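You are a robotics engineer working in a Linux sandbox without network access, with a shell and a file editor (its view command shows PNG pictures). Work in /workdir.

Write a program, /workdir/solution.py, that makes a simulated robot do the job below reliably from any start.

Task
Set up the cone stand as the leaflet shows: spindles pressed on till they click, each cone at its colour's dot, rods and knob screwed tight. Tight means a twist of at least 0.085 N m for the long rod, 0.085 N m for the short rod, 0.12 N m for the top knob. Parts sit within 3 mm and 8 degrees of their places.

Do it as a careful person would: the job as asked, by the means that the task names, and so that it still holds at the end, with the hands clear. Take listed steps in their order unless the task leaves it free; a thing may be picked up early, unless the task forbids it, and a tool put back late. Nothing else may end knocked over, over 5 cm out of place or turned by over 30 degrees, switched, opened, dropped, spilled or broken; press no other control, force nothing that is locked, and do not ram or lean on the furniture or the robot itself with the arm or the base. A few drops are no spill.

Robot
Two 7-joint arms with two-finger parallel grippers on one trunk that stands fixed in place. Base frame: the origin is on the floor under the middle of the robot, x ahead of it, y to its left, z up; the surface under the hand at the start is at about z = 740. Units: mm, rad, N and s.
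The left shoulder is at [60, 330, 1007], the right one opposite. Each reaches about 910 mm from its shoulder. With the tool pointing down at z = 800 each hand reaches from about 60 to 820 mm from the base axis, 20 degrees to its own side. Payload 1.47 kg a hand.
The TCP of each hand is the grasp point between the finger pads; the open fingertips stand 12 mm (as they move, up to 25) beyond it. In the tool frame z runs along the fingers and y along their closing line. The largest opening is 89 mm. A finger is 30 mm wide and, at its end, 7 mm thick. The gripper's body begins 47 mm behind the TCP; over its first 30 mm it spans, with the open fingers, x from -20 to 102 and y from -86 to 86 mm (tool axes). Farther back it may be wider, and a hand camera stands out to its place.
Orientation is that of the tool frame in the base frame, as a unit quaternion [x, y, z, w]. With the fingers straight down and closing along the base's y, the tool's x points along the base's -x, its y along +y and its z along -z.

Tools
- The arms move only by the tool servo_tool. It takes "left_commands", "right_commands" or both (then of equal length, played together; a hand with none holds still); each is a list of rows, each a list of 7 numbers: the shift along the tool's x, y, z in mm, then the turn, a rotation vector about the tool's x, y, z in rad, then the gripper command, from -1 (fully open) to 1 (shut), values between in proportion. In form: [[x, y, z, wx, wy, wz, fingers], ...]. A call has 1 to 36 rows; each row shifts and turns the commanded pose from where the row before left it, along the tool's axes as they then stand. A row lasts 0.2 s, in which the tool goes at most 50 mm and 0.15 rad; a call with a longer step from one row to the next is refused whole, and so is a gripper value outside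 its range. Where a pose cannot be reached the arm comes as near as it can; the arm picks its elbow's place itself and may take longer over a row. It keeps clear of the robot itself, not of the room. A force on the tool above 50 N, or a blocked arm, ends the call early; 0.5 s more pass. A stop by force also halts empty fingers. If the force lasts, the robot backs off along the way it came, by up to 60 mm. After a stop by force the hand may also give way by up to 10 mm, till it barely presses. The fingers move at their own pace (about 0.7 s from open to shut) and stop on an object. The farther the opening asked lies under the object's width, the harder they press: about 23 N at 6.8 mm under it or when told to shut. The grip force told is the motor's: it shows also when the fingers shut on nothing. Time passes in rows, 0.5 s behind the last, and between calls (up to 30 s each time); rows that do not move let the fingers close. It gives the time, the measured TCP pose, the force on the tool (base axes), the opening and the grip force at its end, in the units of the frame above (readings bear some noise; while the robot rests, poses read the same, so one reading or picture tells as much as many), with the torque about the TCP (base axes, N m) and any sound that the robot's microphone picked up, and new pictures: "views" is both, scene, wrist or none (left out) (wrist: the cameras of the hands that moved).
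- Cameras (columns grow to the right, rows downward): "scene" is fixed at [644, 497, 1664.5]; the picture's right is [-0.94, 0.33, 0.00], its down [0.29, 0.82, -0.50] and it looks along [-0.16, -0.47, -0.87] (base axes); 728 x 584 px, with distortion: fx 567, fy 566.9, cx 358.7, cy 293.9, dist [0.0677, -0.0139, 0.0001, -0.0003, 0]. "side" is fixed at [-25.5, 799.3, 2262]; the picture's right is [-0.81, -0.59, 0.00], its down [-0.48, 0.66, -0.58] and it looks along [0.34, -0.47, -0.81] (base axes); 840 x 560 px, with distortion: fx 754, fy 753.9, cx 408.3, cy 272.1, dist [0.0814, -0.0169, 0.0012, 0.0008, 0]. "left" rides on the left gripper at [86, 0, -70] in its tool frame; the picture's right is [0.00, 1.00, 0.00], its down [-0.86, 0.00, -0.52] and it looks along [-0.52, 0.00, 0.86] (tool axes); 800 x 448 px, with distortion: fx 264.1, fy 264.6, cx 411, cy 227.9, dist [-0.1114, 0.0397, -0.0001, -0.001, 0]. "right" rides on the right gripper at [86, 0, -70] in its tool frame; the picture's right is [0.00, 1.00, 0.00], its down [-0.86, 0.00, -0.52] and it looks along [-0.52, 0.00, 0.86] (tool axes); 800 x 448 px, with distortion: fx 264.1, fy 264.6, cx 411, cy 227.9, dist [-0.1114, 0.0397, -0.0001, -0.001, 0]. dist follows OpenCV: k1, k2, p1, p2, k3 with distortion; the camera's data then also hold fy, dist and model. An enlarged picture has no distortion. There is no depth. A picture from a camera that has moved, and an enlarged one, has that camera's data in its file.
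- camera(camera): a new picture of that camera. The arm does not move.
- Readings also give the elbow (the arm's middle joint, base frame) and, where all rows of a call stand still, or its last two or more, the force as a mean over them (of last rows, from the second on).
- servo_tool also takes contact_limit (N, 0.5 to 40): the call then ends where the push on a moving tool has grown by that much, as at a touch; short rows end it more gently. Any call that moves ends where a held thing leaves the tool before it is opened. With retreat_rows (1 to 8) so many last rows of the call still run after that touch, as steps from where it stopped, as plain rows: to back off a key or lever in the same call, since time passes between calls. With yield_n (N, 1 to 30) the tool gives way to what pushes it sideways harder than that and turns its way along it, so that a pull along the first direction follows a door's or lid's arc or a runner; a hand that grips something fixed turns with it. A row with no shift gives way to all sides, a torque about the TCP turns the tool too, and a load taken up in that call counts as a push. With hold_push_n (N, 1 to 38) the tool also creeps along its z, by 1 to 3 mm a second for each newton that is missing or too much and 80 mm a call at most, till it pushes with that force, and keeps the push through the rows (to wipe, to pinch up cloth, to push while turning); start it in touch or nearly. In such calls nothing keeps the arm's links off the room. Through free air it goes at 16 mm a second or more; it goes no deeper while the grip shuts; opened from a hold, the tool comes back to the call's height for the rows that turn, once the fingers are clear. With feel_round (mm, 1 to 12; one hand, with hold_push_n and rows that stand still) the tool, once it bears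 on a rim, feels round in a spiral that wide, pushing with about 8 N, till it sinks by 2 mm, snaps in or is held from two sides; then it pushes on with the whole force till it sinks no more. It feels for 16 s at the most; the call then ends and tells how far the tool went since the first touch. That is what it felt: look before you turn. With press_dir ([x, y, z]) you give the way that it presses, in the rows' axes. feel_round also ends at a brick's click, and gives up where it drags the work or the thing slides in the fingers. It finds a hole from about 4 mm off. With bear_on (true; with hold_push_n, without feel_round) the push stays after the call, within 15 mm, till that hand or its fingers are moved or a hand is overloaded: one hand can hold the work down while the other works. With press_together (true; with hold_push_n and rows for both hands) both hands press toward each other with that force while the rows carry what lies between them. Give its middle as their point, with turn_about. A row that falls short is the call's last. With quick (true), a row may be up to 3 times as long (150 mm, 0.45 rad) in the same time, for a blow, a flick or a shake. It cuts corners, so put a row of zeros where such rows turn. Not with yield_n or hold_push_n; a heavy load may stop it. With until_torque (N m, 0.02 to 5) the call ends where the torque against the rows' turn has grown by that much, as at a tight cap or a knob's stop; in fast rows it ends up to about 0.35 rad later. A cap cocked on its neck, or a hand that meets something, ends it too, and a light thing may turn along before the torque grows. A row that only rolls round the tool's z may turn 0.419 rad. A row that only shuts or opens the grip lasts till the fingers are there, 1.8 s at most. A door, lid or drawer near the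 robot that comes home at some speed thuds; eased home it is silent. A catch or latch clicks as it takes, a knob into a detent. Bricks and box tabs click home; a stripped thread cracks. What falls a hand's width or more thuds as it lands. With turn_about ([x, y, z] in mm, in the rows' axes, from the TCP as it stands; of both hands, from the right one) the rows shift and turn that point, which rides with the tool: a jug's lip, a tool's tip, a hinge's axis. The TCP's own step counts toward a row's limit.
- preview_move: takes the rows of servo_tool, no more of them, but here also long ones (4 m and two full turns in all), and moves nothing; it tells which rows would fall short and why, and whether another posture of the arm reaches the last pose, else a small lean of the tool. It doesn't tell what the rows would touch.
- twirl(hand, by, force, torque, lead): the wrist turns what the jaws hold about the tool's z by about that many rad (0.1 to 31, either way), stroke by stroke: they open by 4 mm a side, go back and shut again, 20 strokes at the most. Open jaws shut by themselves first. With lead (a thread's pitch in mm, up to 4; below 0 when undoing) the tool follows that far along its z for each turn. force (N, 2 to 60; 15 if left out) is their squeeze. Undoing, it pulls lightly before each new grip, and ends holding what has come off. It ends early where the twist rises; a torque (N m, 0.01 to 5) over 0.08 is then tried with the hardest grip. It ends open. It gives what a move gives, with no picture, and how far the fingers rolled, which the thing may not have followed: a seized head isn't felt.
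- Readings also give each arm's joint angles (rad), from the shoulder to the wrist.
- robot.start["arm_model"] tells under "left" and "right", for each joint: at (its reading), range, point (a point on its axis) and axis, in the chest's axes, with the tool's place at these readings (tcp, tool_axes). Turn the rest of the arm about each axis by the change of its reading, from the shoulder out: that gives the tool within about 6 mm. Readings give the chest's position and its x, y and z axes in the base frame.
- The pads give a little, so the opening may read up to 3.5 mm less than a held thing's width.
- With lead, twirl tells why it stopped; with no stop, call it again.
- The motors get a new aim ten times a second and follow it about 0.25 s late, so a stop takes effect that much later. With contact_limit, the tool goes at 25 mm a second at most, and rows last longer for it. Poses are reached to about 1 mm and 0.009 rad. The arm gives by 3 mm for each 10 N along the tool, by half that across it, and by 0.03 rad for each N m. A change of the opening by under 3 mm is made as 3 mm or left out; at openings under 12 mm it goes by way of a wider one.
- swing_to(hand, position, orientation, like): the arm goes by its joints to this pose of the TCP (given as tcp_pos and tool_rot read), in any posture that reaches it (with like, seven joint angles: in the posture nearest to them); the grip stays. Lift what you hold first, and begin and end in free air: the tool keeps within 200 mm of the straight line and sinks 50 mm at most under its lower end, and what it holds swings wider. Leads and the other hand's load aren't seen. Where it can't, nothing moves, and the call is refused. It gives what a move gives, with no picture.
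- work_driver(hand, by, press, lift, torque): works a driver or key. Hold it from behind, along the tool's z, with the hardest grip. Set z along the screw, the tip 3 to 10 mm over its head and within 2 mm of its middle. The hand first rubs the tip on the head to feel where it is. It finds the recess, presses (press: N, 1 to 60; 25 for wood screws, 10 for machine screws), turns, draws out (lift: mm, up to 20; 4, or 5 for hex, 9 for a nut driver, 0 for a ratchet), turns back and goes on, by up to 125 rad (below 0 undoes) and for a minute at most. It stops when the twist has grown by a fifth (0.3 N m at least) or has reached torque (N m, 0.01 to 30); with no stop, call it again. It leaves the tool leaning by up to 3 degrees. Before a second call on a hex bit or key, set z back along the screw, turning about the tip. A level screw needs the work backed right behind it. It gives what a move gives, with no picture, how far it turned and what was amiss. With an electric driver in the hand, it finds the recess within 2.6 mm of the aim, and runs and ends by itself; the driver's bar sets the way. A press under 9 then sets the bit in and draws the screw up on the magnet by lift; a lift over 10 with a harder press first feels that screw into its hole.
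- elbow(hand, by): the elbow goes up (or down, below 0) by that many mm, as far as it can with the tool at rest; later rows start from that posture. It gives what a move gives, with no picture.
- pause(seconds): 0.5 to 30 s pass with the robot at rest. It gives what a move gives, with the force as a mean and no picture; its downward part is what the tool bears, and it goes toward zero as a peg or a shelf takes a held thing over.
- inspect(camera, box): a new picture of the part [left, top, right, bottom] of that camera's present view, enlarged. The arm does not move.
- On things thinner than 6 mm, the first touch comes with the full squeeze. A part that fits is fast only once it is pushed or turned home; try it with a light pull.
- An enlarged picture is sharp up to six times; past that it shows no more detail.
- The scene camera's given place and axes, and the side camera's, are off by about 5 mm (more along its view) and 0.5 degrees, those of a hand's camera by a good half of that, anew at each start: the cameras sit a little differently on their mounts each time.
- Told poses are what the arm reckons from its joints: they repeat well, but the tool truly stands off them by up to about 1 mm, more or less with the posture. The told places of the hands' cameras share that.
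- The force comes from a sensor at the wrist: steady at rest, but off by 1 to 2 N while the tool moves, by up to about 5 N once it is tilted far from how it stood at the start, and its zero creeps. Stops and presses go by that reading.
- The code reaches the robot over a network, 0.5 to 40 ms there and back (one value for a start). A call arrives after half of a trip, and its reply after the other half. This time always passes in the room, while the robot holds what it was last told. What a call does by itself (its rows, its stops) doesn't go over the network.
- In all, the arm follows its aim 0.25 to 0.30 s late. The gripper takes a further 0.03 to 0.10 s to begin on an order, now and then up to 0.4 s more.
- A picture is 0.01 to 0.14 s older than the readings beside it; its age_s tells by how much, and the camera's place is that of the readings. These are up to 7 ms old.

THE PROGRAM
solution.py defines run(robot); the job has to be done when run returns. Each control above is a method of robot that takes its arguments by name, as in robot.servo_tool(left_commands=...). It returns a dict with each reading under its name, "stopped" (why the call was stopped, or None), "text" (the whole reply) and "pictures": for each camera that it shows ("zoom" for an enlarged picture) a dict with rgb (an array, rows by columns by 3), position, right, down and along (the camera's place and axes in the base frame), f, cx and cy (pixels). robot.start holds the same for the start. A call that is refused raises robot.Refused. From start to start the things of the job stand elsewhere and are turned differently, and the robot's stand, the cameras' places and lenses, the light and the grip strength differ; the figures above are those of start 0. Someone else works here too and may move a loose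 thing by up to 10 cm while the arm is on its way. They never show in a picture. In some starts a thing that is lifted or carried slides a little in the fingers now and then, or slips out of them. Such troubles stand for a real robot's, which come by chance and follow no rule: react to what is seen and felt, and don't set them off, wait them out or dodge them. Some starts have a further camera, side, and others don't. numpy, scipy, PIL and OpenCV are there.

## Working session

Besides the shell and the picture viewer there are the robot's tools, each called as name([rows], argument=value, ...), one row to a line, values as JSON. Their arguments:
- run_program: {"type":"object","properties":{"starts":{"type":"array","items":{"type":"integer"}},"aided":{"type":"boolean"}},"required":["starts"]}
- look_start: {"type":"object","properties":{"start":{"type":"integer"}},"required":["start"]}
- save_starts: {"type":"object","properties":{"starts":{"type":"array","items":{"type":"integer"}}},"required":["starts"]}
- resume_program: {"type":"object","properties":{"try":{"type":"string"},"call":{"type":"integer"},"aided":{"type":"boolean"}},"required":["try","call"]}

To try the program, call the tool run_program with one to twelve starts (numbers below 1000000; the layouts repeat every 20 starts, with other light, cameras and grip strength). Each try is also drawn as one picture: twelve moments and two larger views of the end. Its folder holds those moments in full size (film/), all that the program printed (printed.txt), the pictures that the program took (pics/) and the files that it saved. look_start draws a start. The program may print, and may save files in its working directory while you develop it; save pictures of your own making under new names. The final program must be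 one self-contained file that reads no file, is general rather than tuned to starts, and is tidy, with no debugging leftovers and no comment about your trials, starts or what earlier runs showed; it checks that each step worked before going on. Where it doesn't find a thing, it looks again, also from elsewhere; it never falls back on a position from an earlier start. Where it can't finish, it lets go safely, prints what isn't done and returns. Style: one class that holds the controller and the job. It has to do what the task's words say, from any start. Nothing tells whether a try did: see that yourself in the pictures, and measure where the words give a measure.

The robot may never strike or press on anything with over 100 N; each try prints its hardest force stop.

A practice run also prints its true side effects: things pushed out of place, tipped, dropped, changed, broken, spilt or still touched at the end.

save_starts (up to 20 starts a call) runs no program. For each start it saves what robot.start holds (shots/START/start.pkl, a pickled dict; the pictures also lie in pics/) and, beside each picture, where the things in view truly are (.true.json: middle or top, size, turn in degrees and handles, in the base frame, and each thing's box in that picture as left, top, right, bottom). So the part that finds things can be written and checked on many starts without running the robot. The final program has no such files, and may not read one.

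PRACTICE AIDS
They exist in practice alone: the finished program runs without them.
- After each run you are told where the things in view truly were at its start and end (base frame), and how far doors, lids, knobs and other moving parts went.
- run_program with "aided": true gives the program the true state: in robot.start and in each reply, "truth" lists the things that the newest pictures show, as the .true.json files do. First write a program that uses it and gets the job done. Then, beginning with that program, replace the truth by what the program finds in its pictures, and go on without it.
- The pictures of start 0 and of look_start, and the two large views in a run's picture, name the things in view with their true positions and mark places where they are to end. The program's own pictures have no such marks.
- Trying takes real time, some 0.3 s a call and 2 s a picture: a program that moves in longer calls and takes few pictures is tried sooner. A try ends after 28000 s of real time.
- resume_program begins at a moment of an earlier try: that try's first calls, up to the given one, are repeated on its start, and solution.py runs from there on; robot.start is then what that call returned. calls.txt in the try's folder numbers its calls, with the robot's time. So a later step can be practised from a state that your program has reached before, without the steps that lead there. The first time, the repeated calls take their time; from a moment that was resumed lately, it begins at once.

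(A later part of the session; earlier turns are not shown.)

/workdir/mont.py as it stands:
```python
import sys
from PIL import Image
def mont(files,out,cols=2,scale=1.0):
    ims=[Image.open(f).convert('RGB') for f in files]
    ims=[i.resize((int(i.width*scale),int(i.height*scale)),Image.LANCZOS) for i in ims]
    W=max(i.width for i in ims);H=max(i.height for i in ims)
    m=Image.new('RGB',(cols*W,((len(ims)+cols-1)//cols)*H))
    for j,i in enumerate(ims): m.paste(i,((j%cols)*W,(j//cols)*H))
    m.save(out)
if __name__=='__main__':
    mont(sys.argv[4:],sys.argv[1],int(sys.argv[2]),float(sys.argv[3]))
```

View /workdir/pics/a.png

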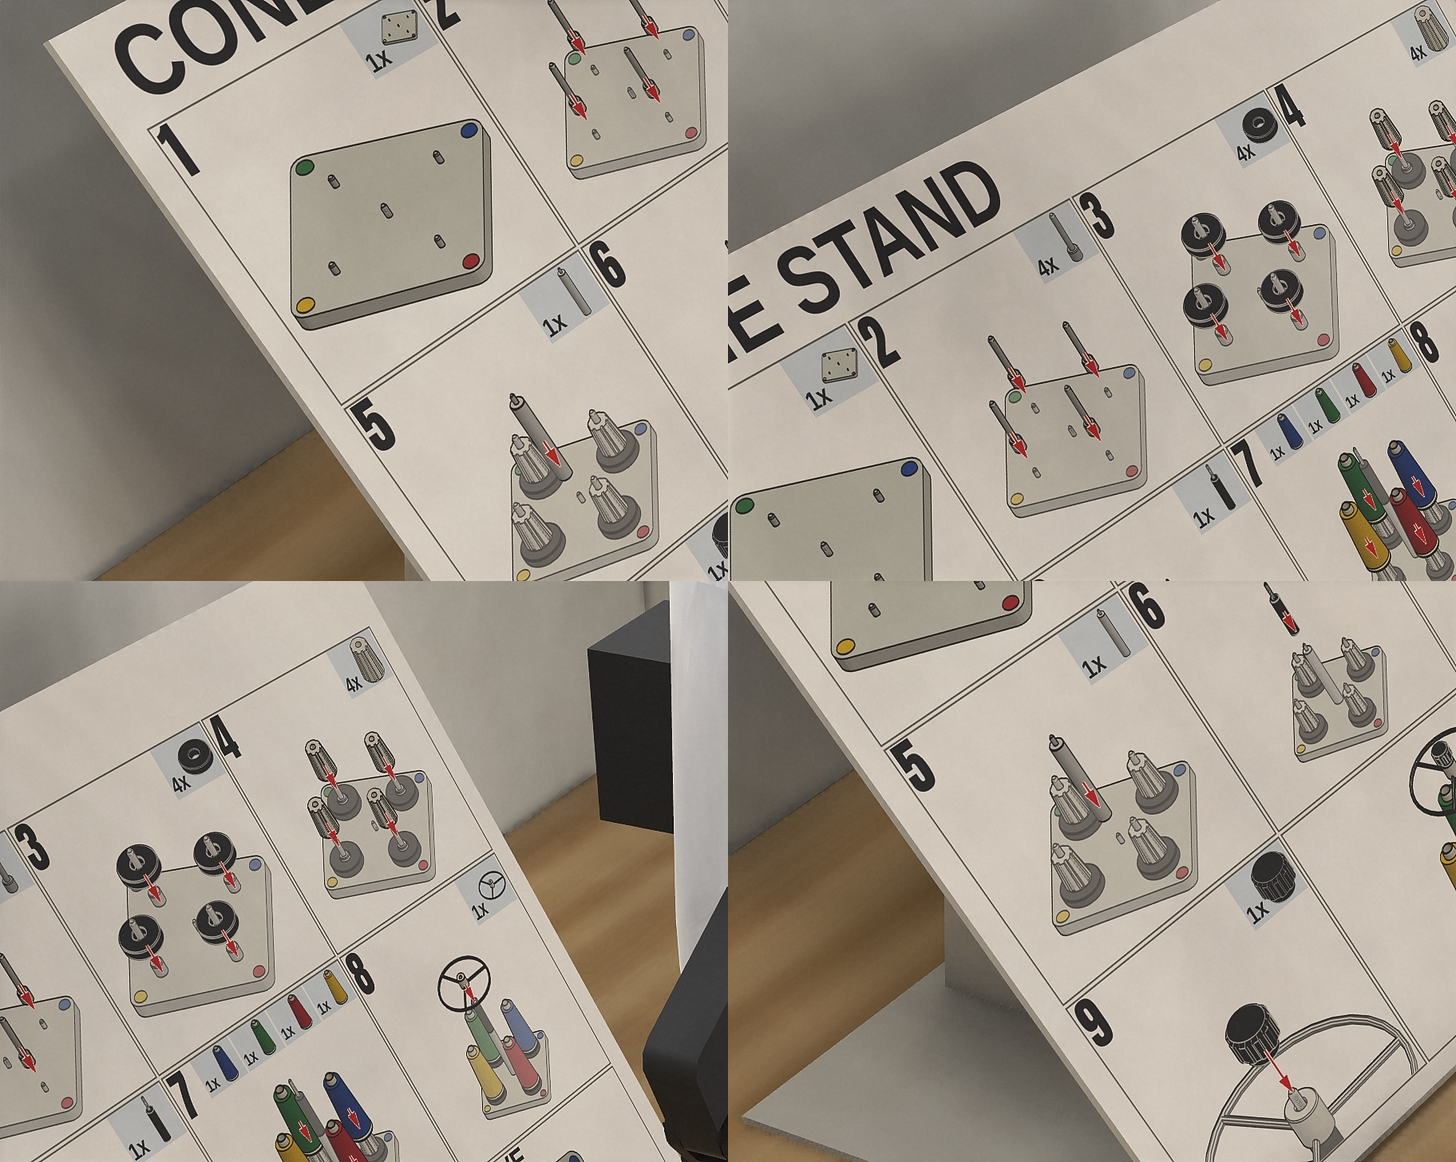

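View /workdir/pics/b.png

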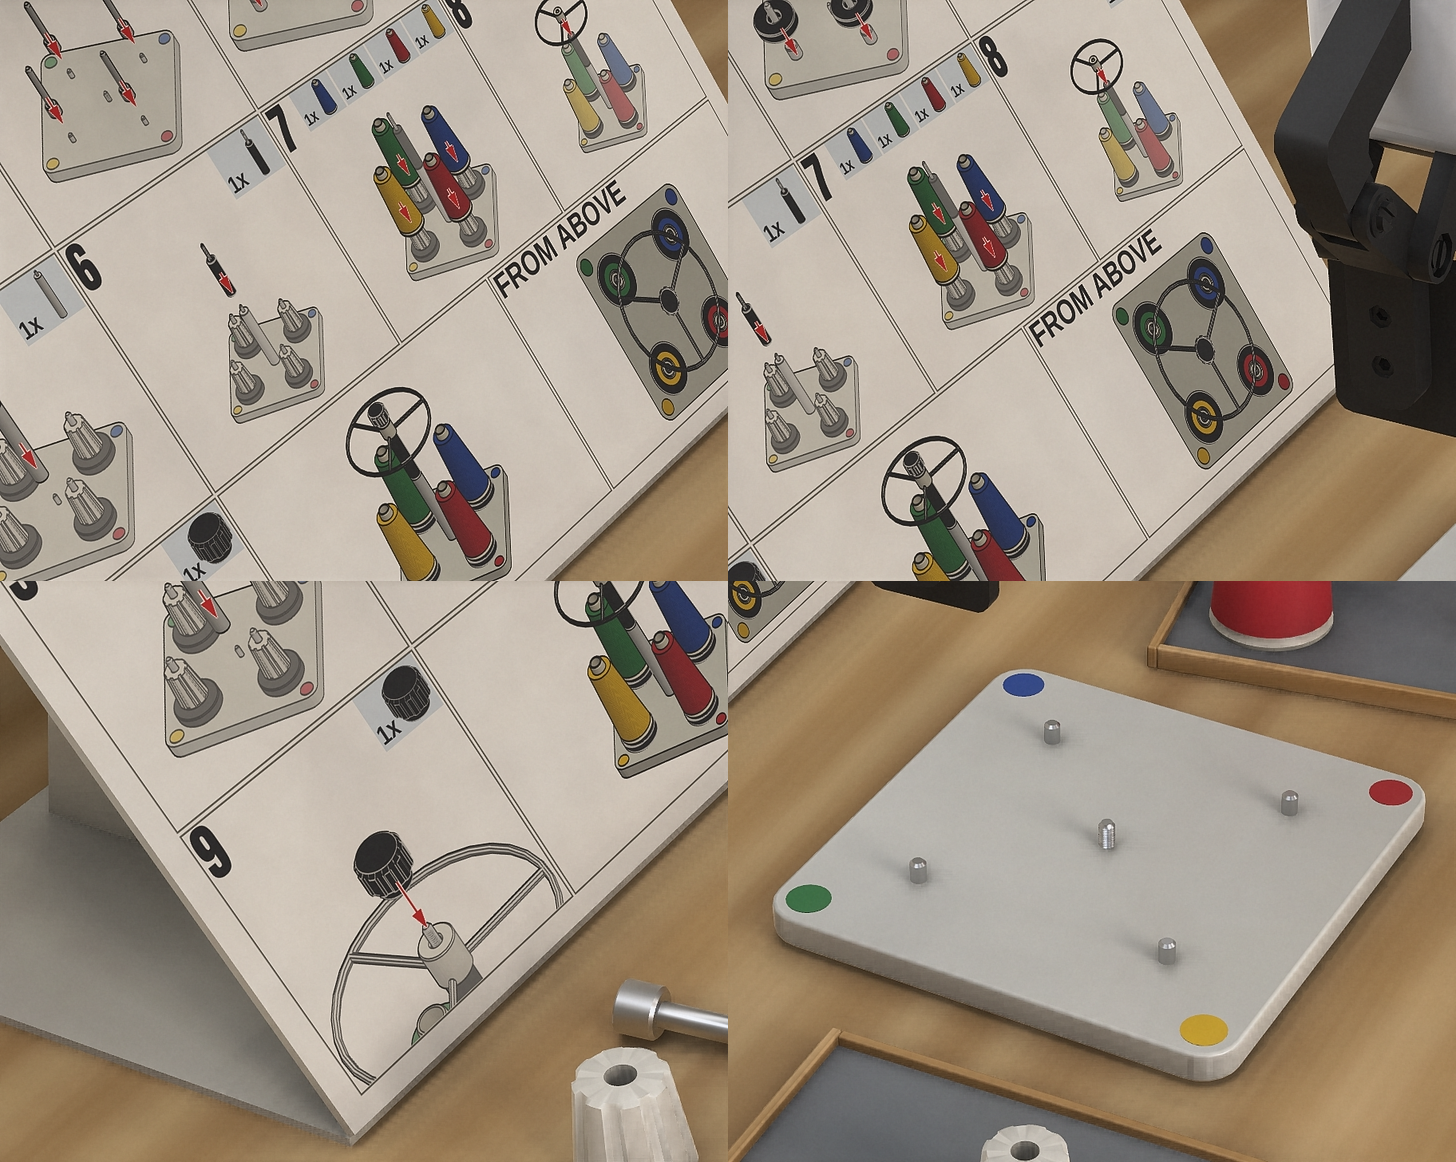

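View /workdir/pics/c.png

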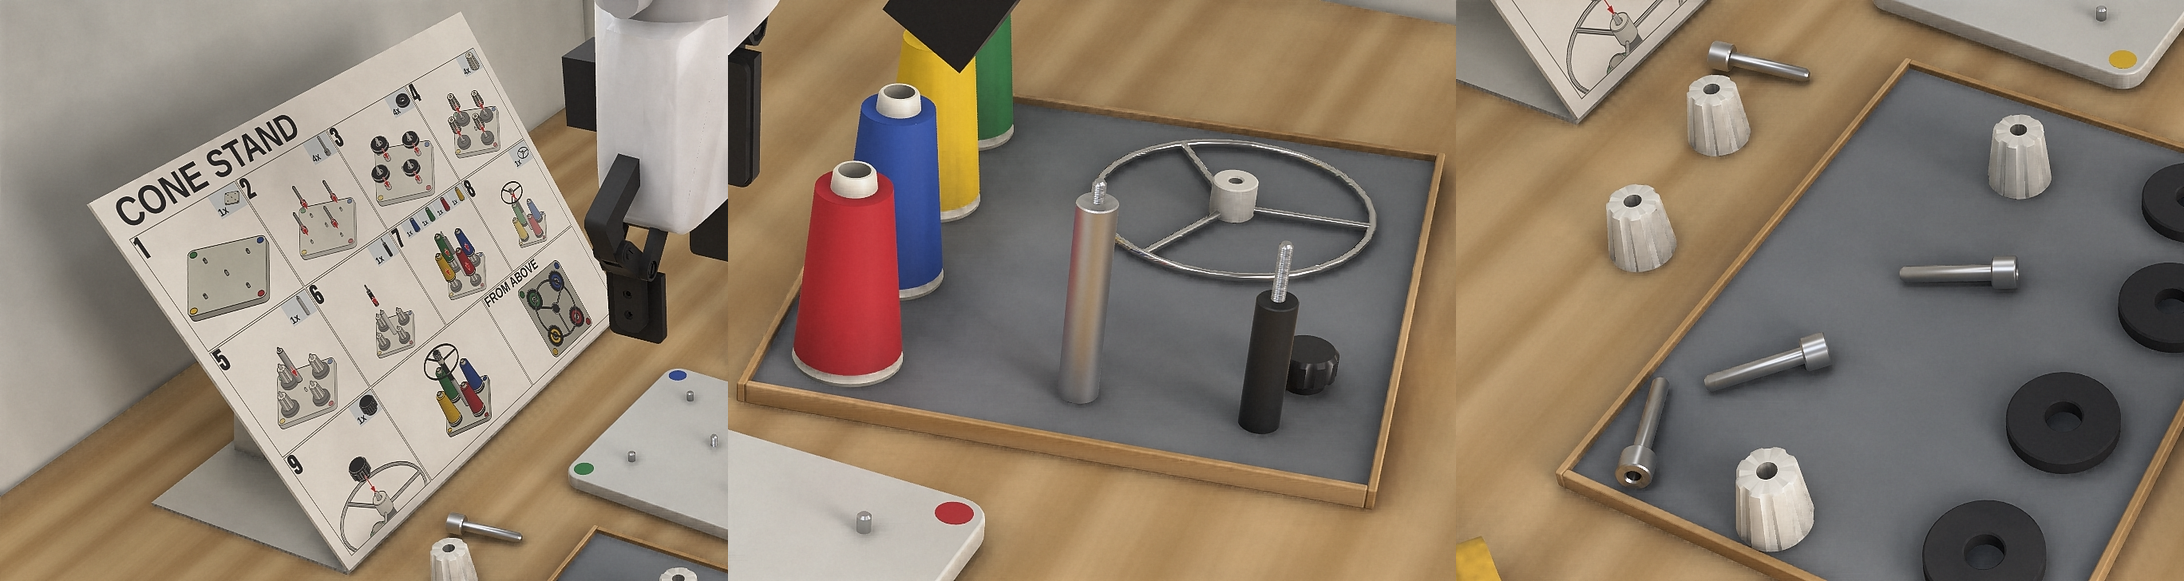

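```bash
cd /workdir; cat > dev.py <<'E'
import numpy as np, pickle, time
from scipy.spatial.transform import Rotation as Rot
DOWN=np.diag([-1.,1,-1])
def Rz(a): return Rot.from_rotvec([0,0,a]).as_matrix()
def Ry(a): return Rot.from_rotvec([0,a,0]).as_matrix()
def Rx(a): return Rot.from_rotvec([a,0,0]).as_matrix()
def down(yaw=0,tilt=0): return Rz(np.radians(yaw))@DOWN@Ry(np.radians(tilt))
class Dev:
    def __init__(s,robot):
        s.r=robot; s.st=dict(robot.start); s.g={'left':-1,'right':-1}; s.n=0; s.log=[]
        for h in s.g:
            if s.st[h+'_grip_force']>5: s.g[h]=1
            else: s.g[h]=float(np.clip(1-2*s.st[h+'_opening']/88.7,-1,1))
    def pose(s,h): return np.array(s.st[h+'_tcp_pos']),Rot.from_quat(s.st[h+'_tool_rot']).as_matrix()
    def call(s,name,**k):
        t=time.time(); r=getattr(s.r,name)(**k); s.st.update(r); s.n+=1; s.dt=time.time()-t
        return r
    def rows(s,h,p,R,g,step=45,turn=.14):
        p0,R0=s.pose(h); p=np.array(p,float)
        if R is None: R=R0
        w=Rot.from_matrix(R0.T@R).as_rotvec()
        n=max(1,int(np.ceil(max(np.linalg.norm(p-p0)/step,np.linalg.norm(w)/turn))))
        rows=[];Rc=R0
        for i in range(n):
            rows.append([*(Rc.T@(p-p0)/n),*(w/n),g]); Rc=Rc@Rot.from_rotvec(w/n).as_matrix()
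        return [[float(x) for x in r] for r in rows]
    def go(s,h,p,R=None,g=None,step=45,turn=.14,extra=0,quiet=False,**k):
        if g is not None: s.g[h]=g
        rows=s.rows(h,p,R,s.g[h],step,turn)+[[0,0,0,0,0,0,s.g[h]]]*extra
        while rows:
            r=s.call('servo_tool',**{h+'_commands':rows[:36]},**{'views':'none',**k}); rows=rows[36:]
            if r['stopped']: break
        q,Q=s.pose(h)
        if not quiet: print(f"#{s.n} go {h} {np.round(p,1)} -> {q} dR {0 if R is None else np.degrees(Rot.from_matrix(Q.T@R).magnitude()):.2f} F {r[h+'_ft_force']} open {r[h+'_opening']} gf {r[h+'_grip_force']} stop {r['stopped']} t {r['clock']} rt {s.dt:.1f}",s.extra(r))
        return r
    def extra(s,r):
        return [l for l in r['text'].split('\n') if l and not l.startswith(('left_','right_','clock','chest'))]
    def grip(s,h,opening=None,n=1):
        s.g[h]=1.0 if opening is None else float(np.clip(1-2*opening/88.7,-1,1))
        r=s.call('servo_tool',**{h+'_commands':[[0,0,0,0,0,0,s.g[h]]]*n},views='none')
        print(f"#{s.n} grip {h} {opening} -> {r[h+'_opening']} gf {r[h+'_grip_force']} F {r[h+'_ft_force']} p {r[h+'_tcp_pos']}",s.extra(r))
        return r
    def pic(s,c,box=None):
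        r=s.call('camera',camera=c) if box is None else s.call('inspect',camera=c,box=[float(b) for b in box])
        p=r['pictures'][c if box is None else 'zoom']
        s.log.append(dict(cam=c,pic=p,truth=r.get('truth'),state={k:v for k,v in s.st.items() if k not in('pictures','truth','arm_model')}))
        return p
    def zoom(s,c,P,half=70,asp=.56):
        if c in('left','right'):
            p,R=s.pose(c); q=R.T@(np.array(P)-p)-[86,0,-70]
            x=np.array([q[1],q@[-.855,0,-.519],q@[-.519,0,.855]]); cam=s.r.start['pictures'].get(c) or dict(f=264.1,cx=411,cy=227.9,dist=[-.1114,.0397]);W,H=800,448
        else:
            cam=s.cams[c]; q=np.array(P)-cam['position']; x=np.array([q@cam['right'],q@cam['down'],q@cam['along']]);H,W=cam['rgb'].shape[:2]
        u=x[:2]/x[2]; r2=u@u; u=u*(1+cam['dist'][0]*r2+cam['dist'][1]*r2*r2)*cam['f']+[cam['cx'],cam['cy']]
        u[0]=np.clip(u[0],half,W-half);u[1]=np.clip(u[1],half*asp,H-half*asp)
        return s.pic(c,[u[0]-half,u[1]-half*asp,u[0]+half,u[1]+half*asp])
    def save(s,n='log.pkl'): pickle.dump(s.log,open(n,'wb'))
E
cat > solution.py <<'E'
import sys,os
sys.path.insert(0,'/workdir')
from dev import *
def run(robot):
    print(os.getcwd())
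    d=Dev(robot)
    print([ (t['name'],t['centre']) for t in robot.start['truth']] if isinstance(robot.start['truth'],list) else robot.start['truth'])
    r=d.go('left',[430,300,900],down())
    print(r['text']); print(list(r))
    d.pic('left'); print(d.dt, d.log[-1]['truth'])
    d.zoom('left',[492,322,752]); print(d.dt, d.log[-1]['truth'])
    d.zoom('left',[446,389,763]);d.zoom('left',[354,292,750])
    d.go('right',[400,-250,920],down())
    d.pic('right');print(d.dt, d.log[-1]['truth'])
    d.zoom('right',[420,-230,790],100);d.zoom('right',[340,-250,790],100)
    d.go('right',[480,-30,880],down())
    d.pic('right');d.zoom('right',[504,-31,752],200)
    d.go('right',[480,-30,880],down(),g=1);d.pic('right')
    d.go('right',[480,-30,880],down(90),g=0.5);d.pic('right');d.pic('scene');d.pic('side')
    d.save()
E
```

```text
(no output)
```

run_program(starts=[1], aided=true)

```text
start 1: the program ran to its end; ended at 9 s after 18 calls; force stops 0; side effects: none; picture: runs/003_start1/film.png
truly, at the start (base frame, mm): cone stand base middle [504.0, -31.0, 752.0], turned -93.0 degrees; cone pad middle [354.0, 370.0, 750.0], turned -90.0 degrees; cone holder middle [446.0, 389.0, 763.0], turned -126.0 degrees; yellow thread cone middle [534.0, -363.0, 793.0], turned -82.0 degrees; cone pad middle [354.0, 292.0, 750.0], turned -90.0 degrees; cone holder middle [598.0, 275.0, 757.0], turned -140.0 degrees; red thread cone middle [514.0, -209.0, 793.0], turned -82.0 degrees; cone pad middle [336.0, 207.0, 750.0], turned 85.0 degrees; cone holder middle [611.0, 187.0, 757.0], turned 45.0 degrees; green thread cone middle [545.0, -441.0, 793.0], turned -82.0 degrees; cone pad middle [354.0, 136.0, 750.0], turned -90.0 degrees; cone holder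 middle [445.0, 153.0, 763.0], turned 100.0 degrees; blue thread cone middle [524.0, -286.0, 793.0], turned -82.0 degrees; thread guide ring middle [395.0, -413.0, 755.0], turned -82.0 degrees; cone spindle middle [521.0, 375.0, 752.0], turned 1.0 degrees; cone spindle middle [492.0, 322.0, 752.0], turned 109.0 degrees
truly, at the end (base frame, mm): cone stand base middle [504.0, -31.0, 752.0], turned -93.0 degrees; cone pad middle [354.0, 370.0, 750.0], turned -90.0 degrees; cone holder middle [446.0, 389.0, 763.0], turned -126.0 degrees; yellow thread cone middle [534.0, -363.0, 793.0], turned -82.0 degrees; cone pad middle [354.0, 292.0, 750.0], turned -90.0 degrees; cone holder middle [598.0, 275.0, 757.0], turned -140.0 degrees; red thread cone middle [514.0, -209.0, 793.0], turned -82.0 degrees; cone pad middle [336.0, 207.0, 750.0], turned 85.0 degrees; cone holder middle [611.0, 187.0, 757.0], turned 45.0 degrees; green thread cone middle [545.0, -441.0, 793.0], turned -82.0 degrees; cone pad middle [354.0, 136.0, 750.0], turned -90.0 degrees; cone holder middle [445.0, 153.0, 763.0], turned 100.0 degrees; blue thread cone middle [524.0, -286.0, 793.0], turned -82.0 degrees; thread guide ring middle [395.0, -413.0, 755.0], turned -82.0 degrees; cone spindle middle [521.0, 375.0, 752.0], turned 1.0 degrees; cone spindle middle [492.0, 322.0, 752.0], turned 109.0 degrees
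'size': [50.0, 50.0, 94.0], 'yaw': -82.0, 'tilt': 0, 'foot_top_z': [746.0, 840.0]}, {'name': 'cone pad', 'centre': [354.0, 292.0, 750.0], 'size': [52.0, 52.0, 9.0], 'yaw': -90.0, 'tilt': 0, 'foot_top_z': [746.0, 755.0]}, {'name': 'cone holder', 'centre': [598.0, 275.0, 757.0], 'size': [34.0, 34.0, 34.0], 'yaw': -140.0, 'tilt': 0, 'foot_top_z': [740.0, 774.0]}, {'name': 'red thread cone', 'centre': [514.0, -209.0, 793.0], 'size': [50.0, 50.0, 94.0], 'yaw': -82.0, 'tilt': 0, 'foot_top_z': [746.0, 840.0]}, {'name': 'cone pad', 'centre': [336.0, 207.0, 750.0], 'size': [52.0, 52.0, 9.0], 'yaw': 85.0, 'tilt': 0, 'foot_top_z': [746.0, 755.0]}, {'name': 'cone holder', 'centre': [611.0, 187.0, 757.0], 'size': [34.0, 34.0, 34.0], 'yaw': 45.0, 'tilt': 0, 'foot_top_z': [740.0, 774.0]}, {'name': 'green thread cone', 'centre': [545.0, -441.0, 793.0], 'size': [50.0, 50.0, 94.0], 'yaw': -82.0, 'tilt': 0, 'foot_top_z': [746.0, 840.0]}, {'name': 'cone pad', 'centre': [354.0, 136.0, 750.0], 'size': [52.0, 52.0, 9.0], 'yaw': -90.0, 'tilt': 0, 'foot_top_z': [746.0, 755.0]}, {'name': 'cone holder', 'centre': [445.0, 153.0, 763.0], 'size': [34.0, 34.0, 34.0], 'yaw': 100.0, 'tilt': 0, 'foot_top_z': [746.0, 780.0]}, {'name': 'blue thread cone', 'centre': [524.0, -286.0, 793.0], 'size': [50.0, 50.0, 94.0], 'yaw': -82.0, 'tilt': 0, 'foot_top_z': [746.0, 840.0]}, {'name': 'thread guide ring', 'centre': [395.0, -413.0, 755.0], 'size': [141.0, 141.0, 18.0], 'yaw': -82.0, 'tilt': 0, 'foot_top_z': [746.0, 764.0]}, {'name': 'cone spindle', 'centre': [521.0, 375.0, 752.0], 'size': [16.0, 16.0, 58.0], 'yaw': 1.0, 'tilt': 95, 'foot_top_z': [740.0, 764.0]}, {'name': 'cone spindle', 'centre': [492.0, 322.0, 752.0], 'size': [16.0, 16.0, 58.0], 'yaw': 109.0, 'tilt': 95, 'foot_top_z': [740.0, 764.0]}]
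#10 go right [480 -30 880] -> [480.6 -29.4 879.8] dR 0.28 F [0.4, 0.1, -0.2] open 88.8 gf 0.1 stop None t 5.0 rt 0.5 ["right joints allow a turn about the tool's z of: [5.236, -1.222]"]
#13 go right [480 -30 880] -> [480.1 -29.8 880.3] dR 0.20 F [0.4, 0.1, -0.2] open 0.0 gf 22.6 stop None t 6.4 rt 0.4 ["right joints allow a turn about the tool's z of: [5.236, -1.222]"]
#15 go right [480 -30 880] -> [480.2 -30.6 880.3] dR 12.99 F [0.3, 0.0, -0.3] open 22.0 gf 0.1 stop None t 9.2 rt 0.8 ['right hand out of reach, approached as far as the arm can: row 11 (row 11: joint 7 at its end (1 is at the shoulder); short by 0.0 mm and 0.105 rad)', "right joints allow a turn about the tool's z of: [6.109, 0.0]"]
```

```bash
cd /workdir; cut -c1-330 runs/003_start1/printed.txt; ls runs/003_start1 runs/003_start1/pics | grep -v json | tr '\n' ' '; python3 mont.py pics/a.png 2 1 $(ls runs/003_start1/pics/*.png | grep -v 000_ | head -6);  python3 mont.py pics/b.png 2 1 $(ls runs/003_start1/pics/*.png | grep -v 000_ | tail -n +7)
```

```text
/workdir/runs/003_start1
[('cone stand base', [504.0, -31.0, 752.0]), ('cone pad', [354.0, 370.0, 750.0]), ('cone holder', [446.0, 389.0, 763.0]), ('yellow thread cone', [534.0, -363.0, 793.0]), ('cone pad', [354.0, 292.0, 750.0]), ('cone holder', [598.0, 275.0, 757.0]), ('red thread cone', [514.0, -209.0, 793.0]), ('cone pad', [336.0, 207.0, 750.0]), (
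#1 go left [430 300 900] -> [429.4 300.3 899.4] dR 0.20 F [0.0, 0.1, 0.2] open 88.8 gf 0.1 stop None t 1.8 rt 0.5 ["left joints allow a turn about the tool's z of: [0.175, -6.283]"]
clock: 1.8
left_tcp_pos: [429.4, 300.3, 899.4]
left_tool_rot: [0.001, 1.0, 0.001, 0.001]
left_ft_force: [0.0, 0.1, 0.2]
left_ft_torque: [-0.03, -0.01, 0.0]
left_opening: 88.8
left_grip_force: 0.1
left_joint angles: [0.55, -0.271, -0.459, 2.499, -0.155, 0.888, -2.939]
left_elbow: [44.0, 366.9, 1302.1]
right_tcp_pos: [447.6, -207.2, 998.1]
right_tool_rot: [0.001, 1.0, 0.0, 0.0]
right_ft_force: [-0.1, 0.0, 0.1]
right_ft_torque: [0.0, -0.02, 0.0]
right_opening: 88.8
right_grip_force: 0.1
right_joint angles: [1.623, -0.602, -1.084, 2.162, -0.541, 1.328, -2.374]
right_elbow: [114.0, -472.9, 1262.0]
left joints allow a turn about the tool's z of: [0.175, -6.283]
chest position: [-0.1, -0.0, 1006.9]
chest axes: [[1.0, 0.0, 0.0], [0.0, 1.0, 0.0], [0.0, 0.0, 1.0]]
['stopped', 'text', 'clock', 'left_tcp_pos', 'left_tool_rot', 'left_ft_force', 'left_ft_torque', 'left_opening', 'left_grip_force', 'left_joint angles', 'left_elbow', 'right_tcp_pos', 'right_tool_rot', 'right_ft_force', 'right_ft_torque', 'right_opening', 'right_grip_force', 'right_joint angles', 'right_elbow', "left joints allo
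0.7600035667419434 [{'name': 'cone stand base', 'centre': [504.0, -31.0, 752.0], 'size': [180.0, 180.0, 24.0], 'yaw': -93.0, 'tilt': 0, 'foot_top_z': [740.0, 764.0]}, {'name': 'cone pad', 'centre': [354.0, 370.0, 750.0], 'size': [52.0, 52.0, 9.0], 'yaw': -90.0, 'tilt': 0, 'foot_top_z': [746.0, 755.0]}, {'name': 'cone holder', 'c
0.580467939376831 [{'name': 'cone stand base', 'centre': [504.0, -31.0, 752.0], 'size': [180.0, 180.0, 24.0], 'yaw': -93.0, 'tilt': 0, 'foot_top_z': [740.0, 764.0]}, {'name': 'cone pad', 'centre': [354.0, 370.0, 750.0], 'size': [52.0, 52.0, 9.0], 'yaw': -90.0, 'tilt': 0, 'foot_top_z': [746.0, 755.0]}, {'name': 'cone holder', 'ce
#6 go right [ 400 -250  920] -> [ 399.6 -250.6  919.4] dR 0.11 F [0.1, 0.2, -0.4] open 88.8 gf 0.0 stop None t 3.1 rt 0.4 ["right joints allow a turn about the tool's z of: [5.934, -1.047]"]
0.6656467914581299 [{'name': 'cone stand base', 'centre': [504.0, -31.0, 752.0], 'size': [180.0, 180.0, 24.0], 'yaw': -93.0, 'tilt': 0, 'foot_top_z': [740.0, 764.0]}, {'name': 'cone pad', 'centre': [354.0, 370.0, 750.0], 'size': [52.0, 52.0, 9.0], 'yaw': -90.0, 'tilt': 0, 'foot_top_z': [746.0, 755.0]}, {'name': 'cone holder', 'c
#10 go right [480 -30 880] -> [480.6 -29.4 879.8] dR 0.28 F [0.4, 0.1, -0.2] open 88.8 gf 0.1 stop None t 5.0 rt 0.5 ["right joints allow a turn about the tool's z of: [5.236, -1.222]"]
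#13 go right [480 -30 880] -> [480.1 -29.8 880.3] dR 0.20 F [0.4, 0.1, -0.2] open 0.0 gf 22.6 stop None t 6.4 rt 0.4 ["right joints allow a turn about the tool's z of: [5.236, -1.222]"]
#15 go right [480 -30 880] -> [480.2 -30.6 880.3] dR 12.99 F [0.3, 0.0, -0.3] open 22.0 gf 0.1 stop None t 9.2 rt 0.8 ['right hand out of reach, approached as far as the arm can: row 11 (row 11: joint 7 at its end (1 is at the shoulder); short by 0.0 mm and 0.105 rad)', "right joints allow a turn about the tool's z of: [6.109, 0
runs/003_start1: calls.txt film film.png log.pkl pics printed.txt solution.py  runs/003_start1/pics: 000_left.png 000_right.png 000_scene.png 000_side.png 002_left.png 003_zoom.png 004_zoom.png 005_zoom.png 007_right.png 008_zoom.png 009_zoom.png 011_right.png 013_zoom.png 015_right.png 017_right.png 018_scene.png 019_side.png 
```

View /workdir/pics/a.png

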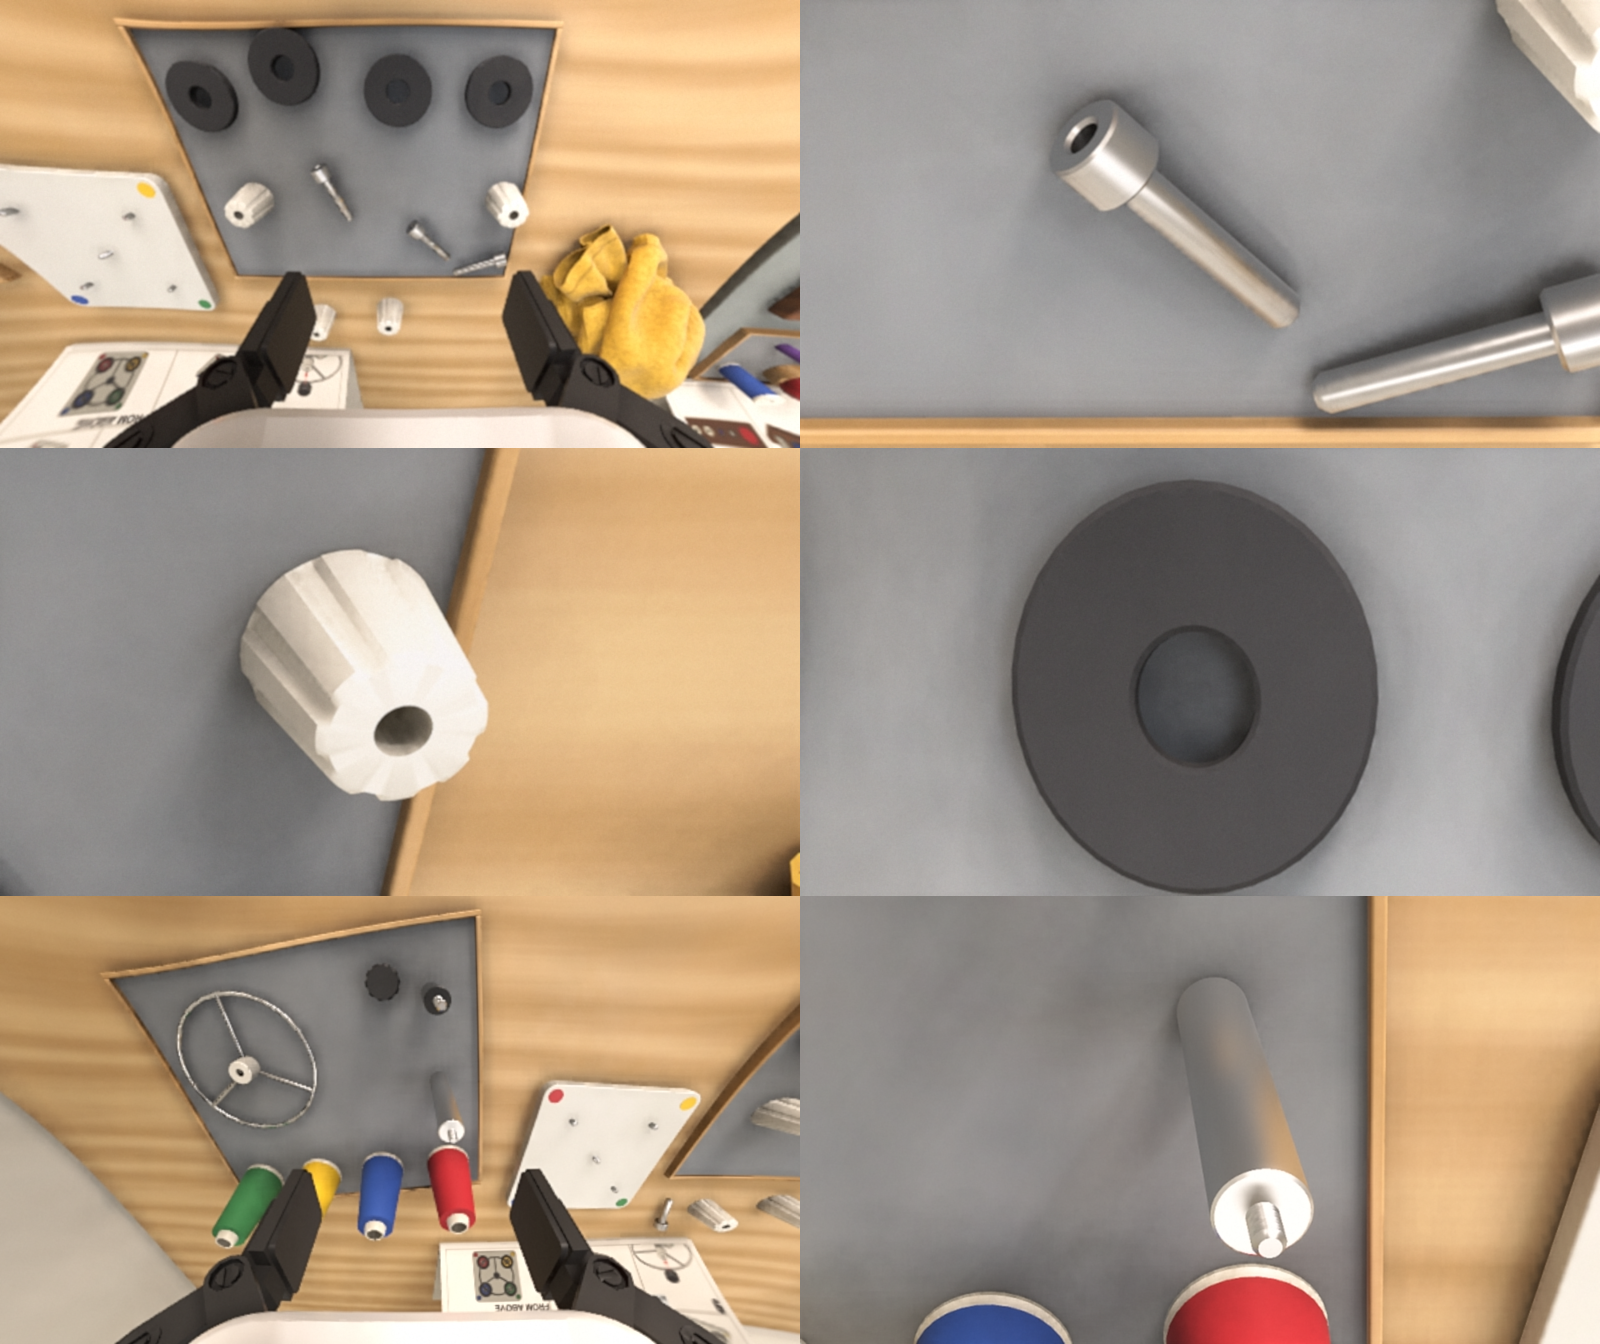

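View /workdir/pics/b.png

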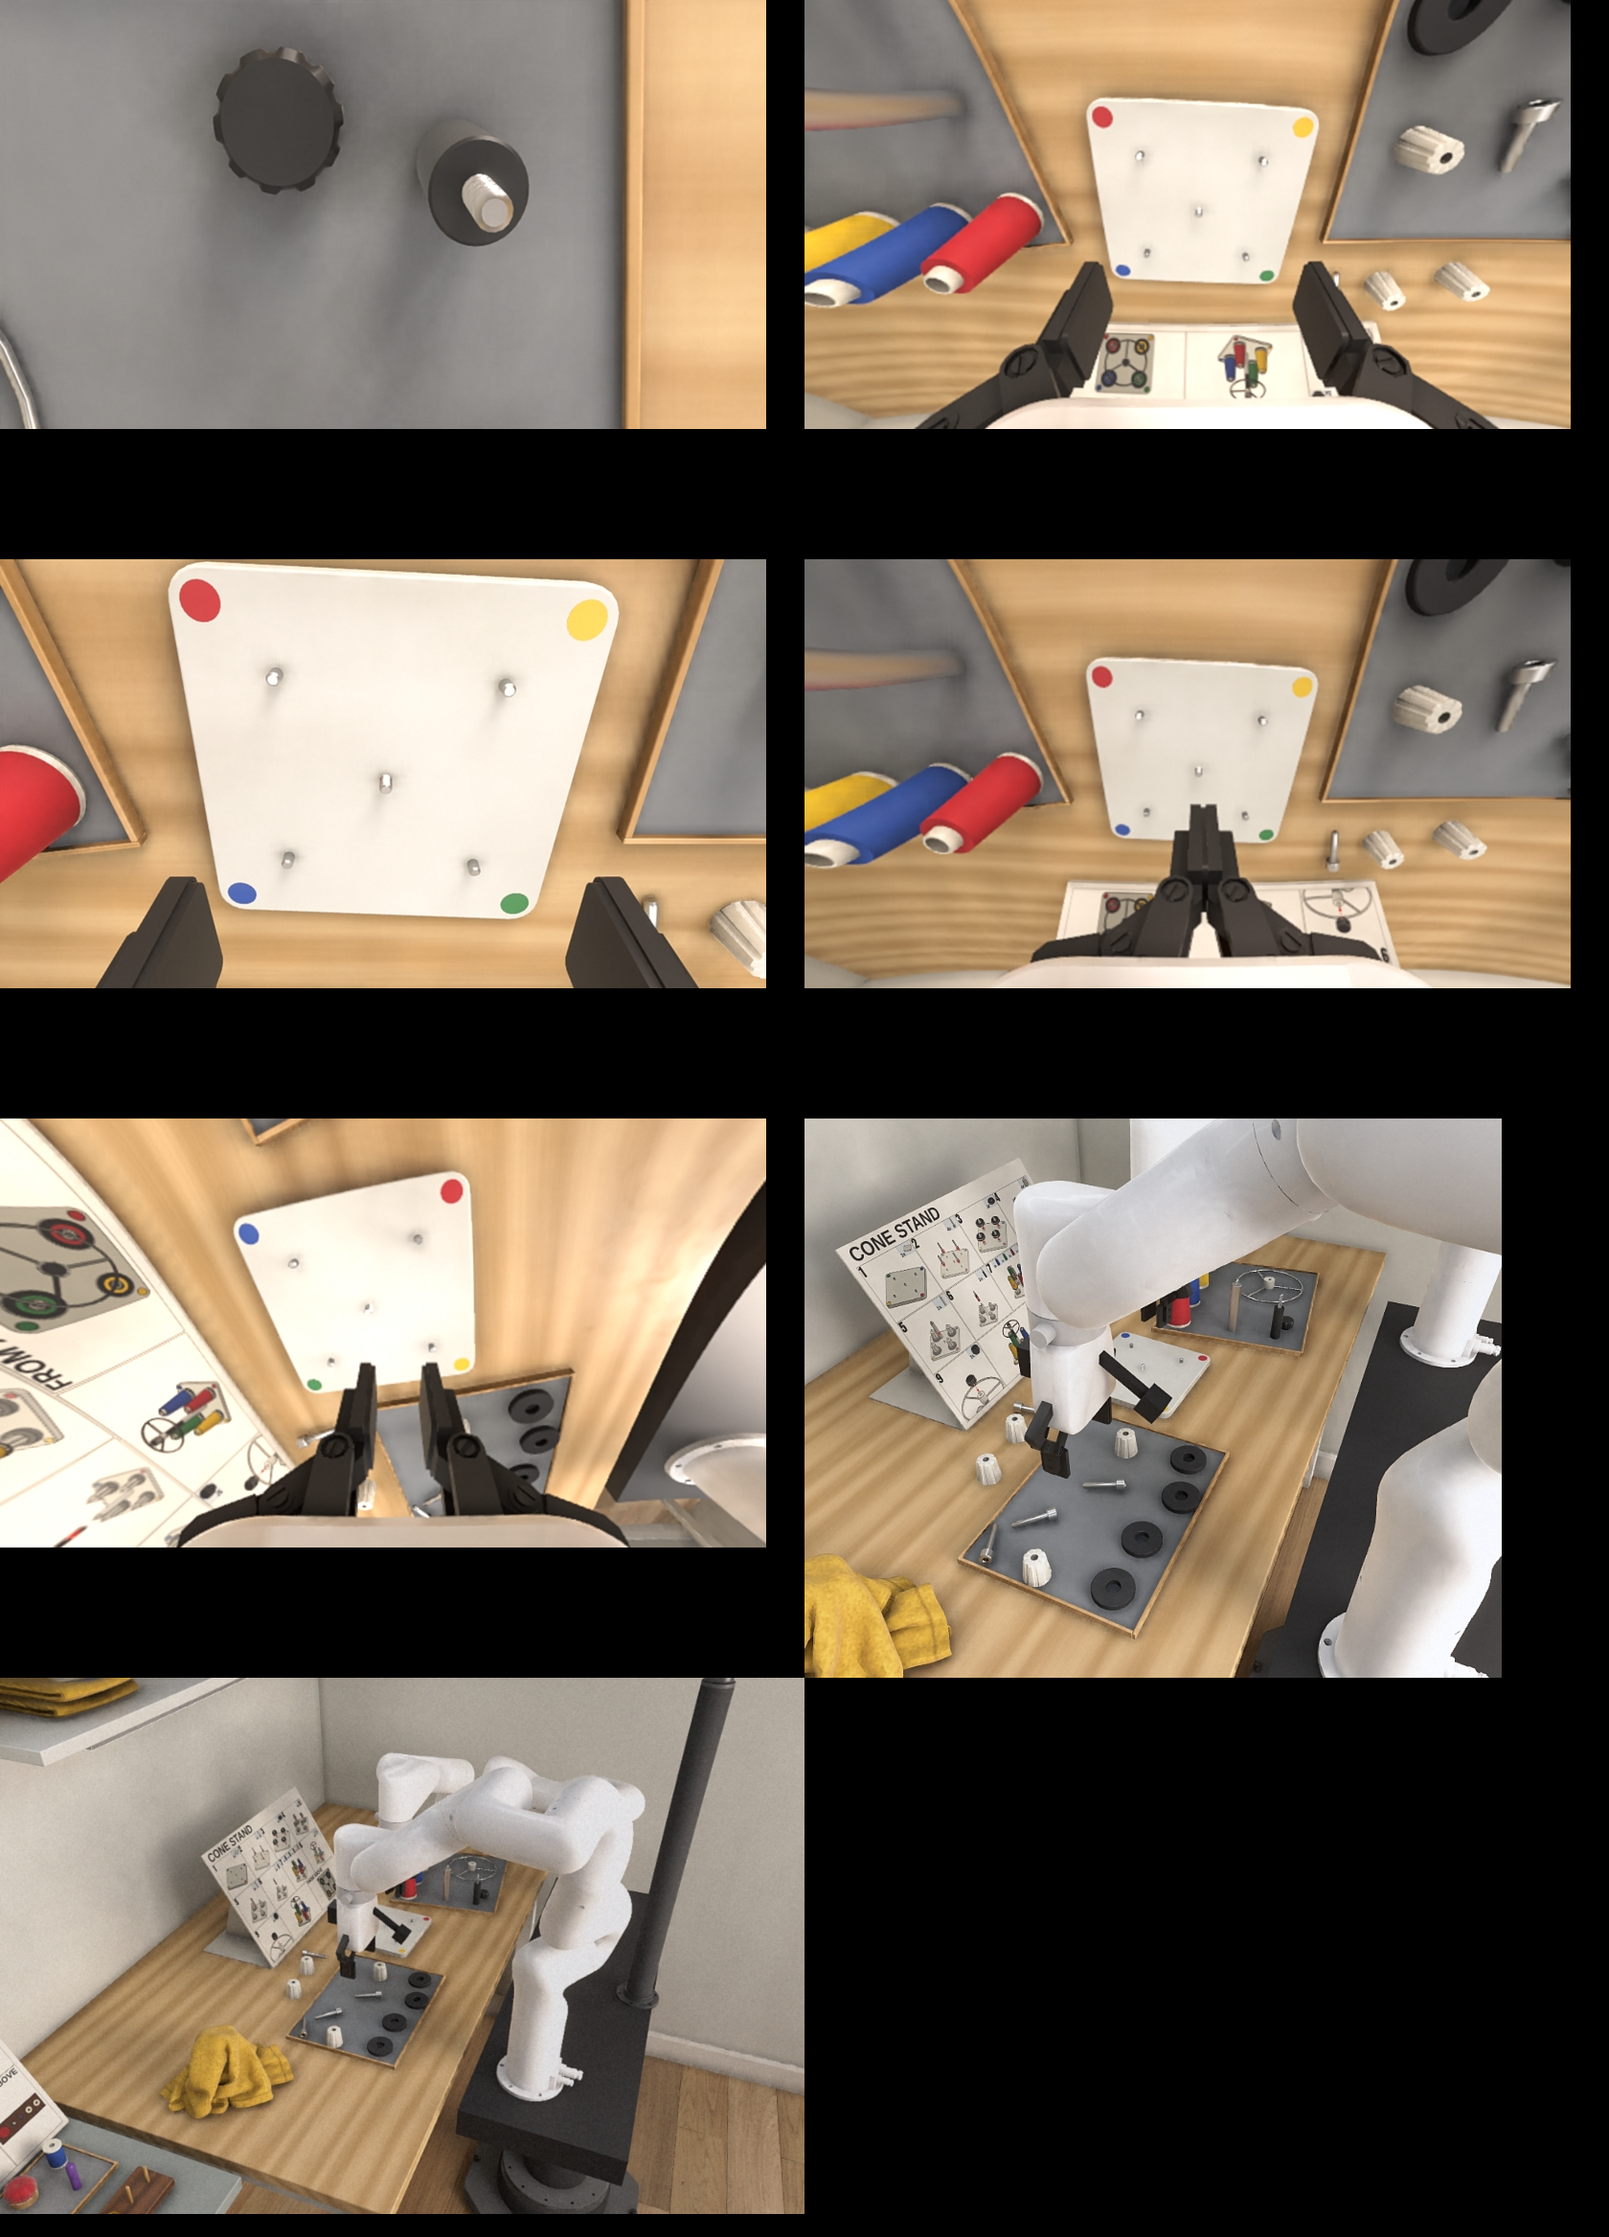

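```bash
cd /workdir; cat > solution.py <<'E'
import sys,os
sys.path.insert(0,'/workdir')
from dev import *
def run(robot):
    d=Dev(robot); d.cams=robot.start['pictures']
    B=np.array([504,-31,754.]); a=np.radians(-3)
    dots=[B+Rz(a)@[sx*77,sy*77,0] for sx,sy in((1,1),(1,-1),(-1,-1),(-1,1))]
    d.go('left',[400,330,1000],down(20),quiet=True)
    for h,poses in (('right',[(0,0,900,20),(30,15,960,10),(-45,0,880,20),(-90,0,900,20),(-135,10,960,20),(-180,0,930,10),(-90,20,900,0)]),('left',[(0,0,900,20),(45,15,960,10),(90,0,890,20),(135,10,960,20),(180,0,930,10),(90,20,900,0)])):
        for yaw,tilt,z,off in poses:
            R=down(yaw,tilt); p=B+Rz(np.radians(yaw))@[-off+(z-754)*np.tan(np.radians(tilt))*.5,0,0]; p[2]=z
            d.go(h,p,R,extra=2)
            d.pic(h)
            for q in dots: d.zoom(h,q,70)
            d.zoom(h,B,100)
        d.go(h,[400,-330 if h=='right' else 330,1000],down(-20 if h=='right' else 20))
    d.save()
E
```

```text
(no output)
```

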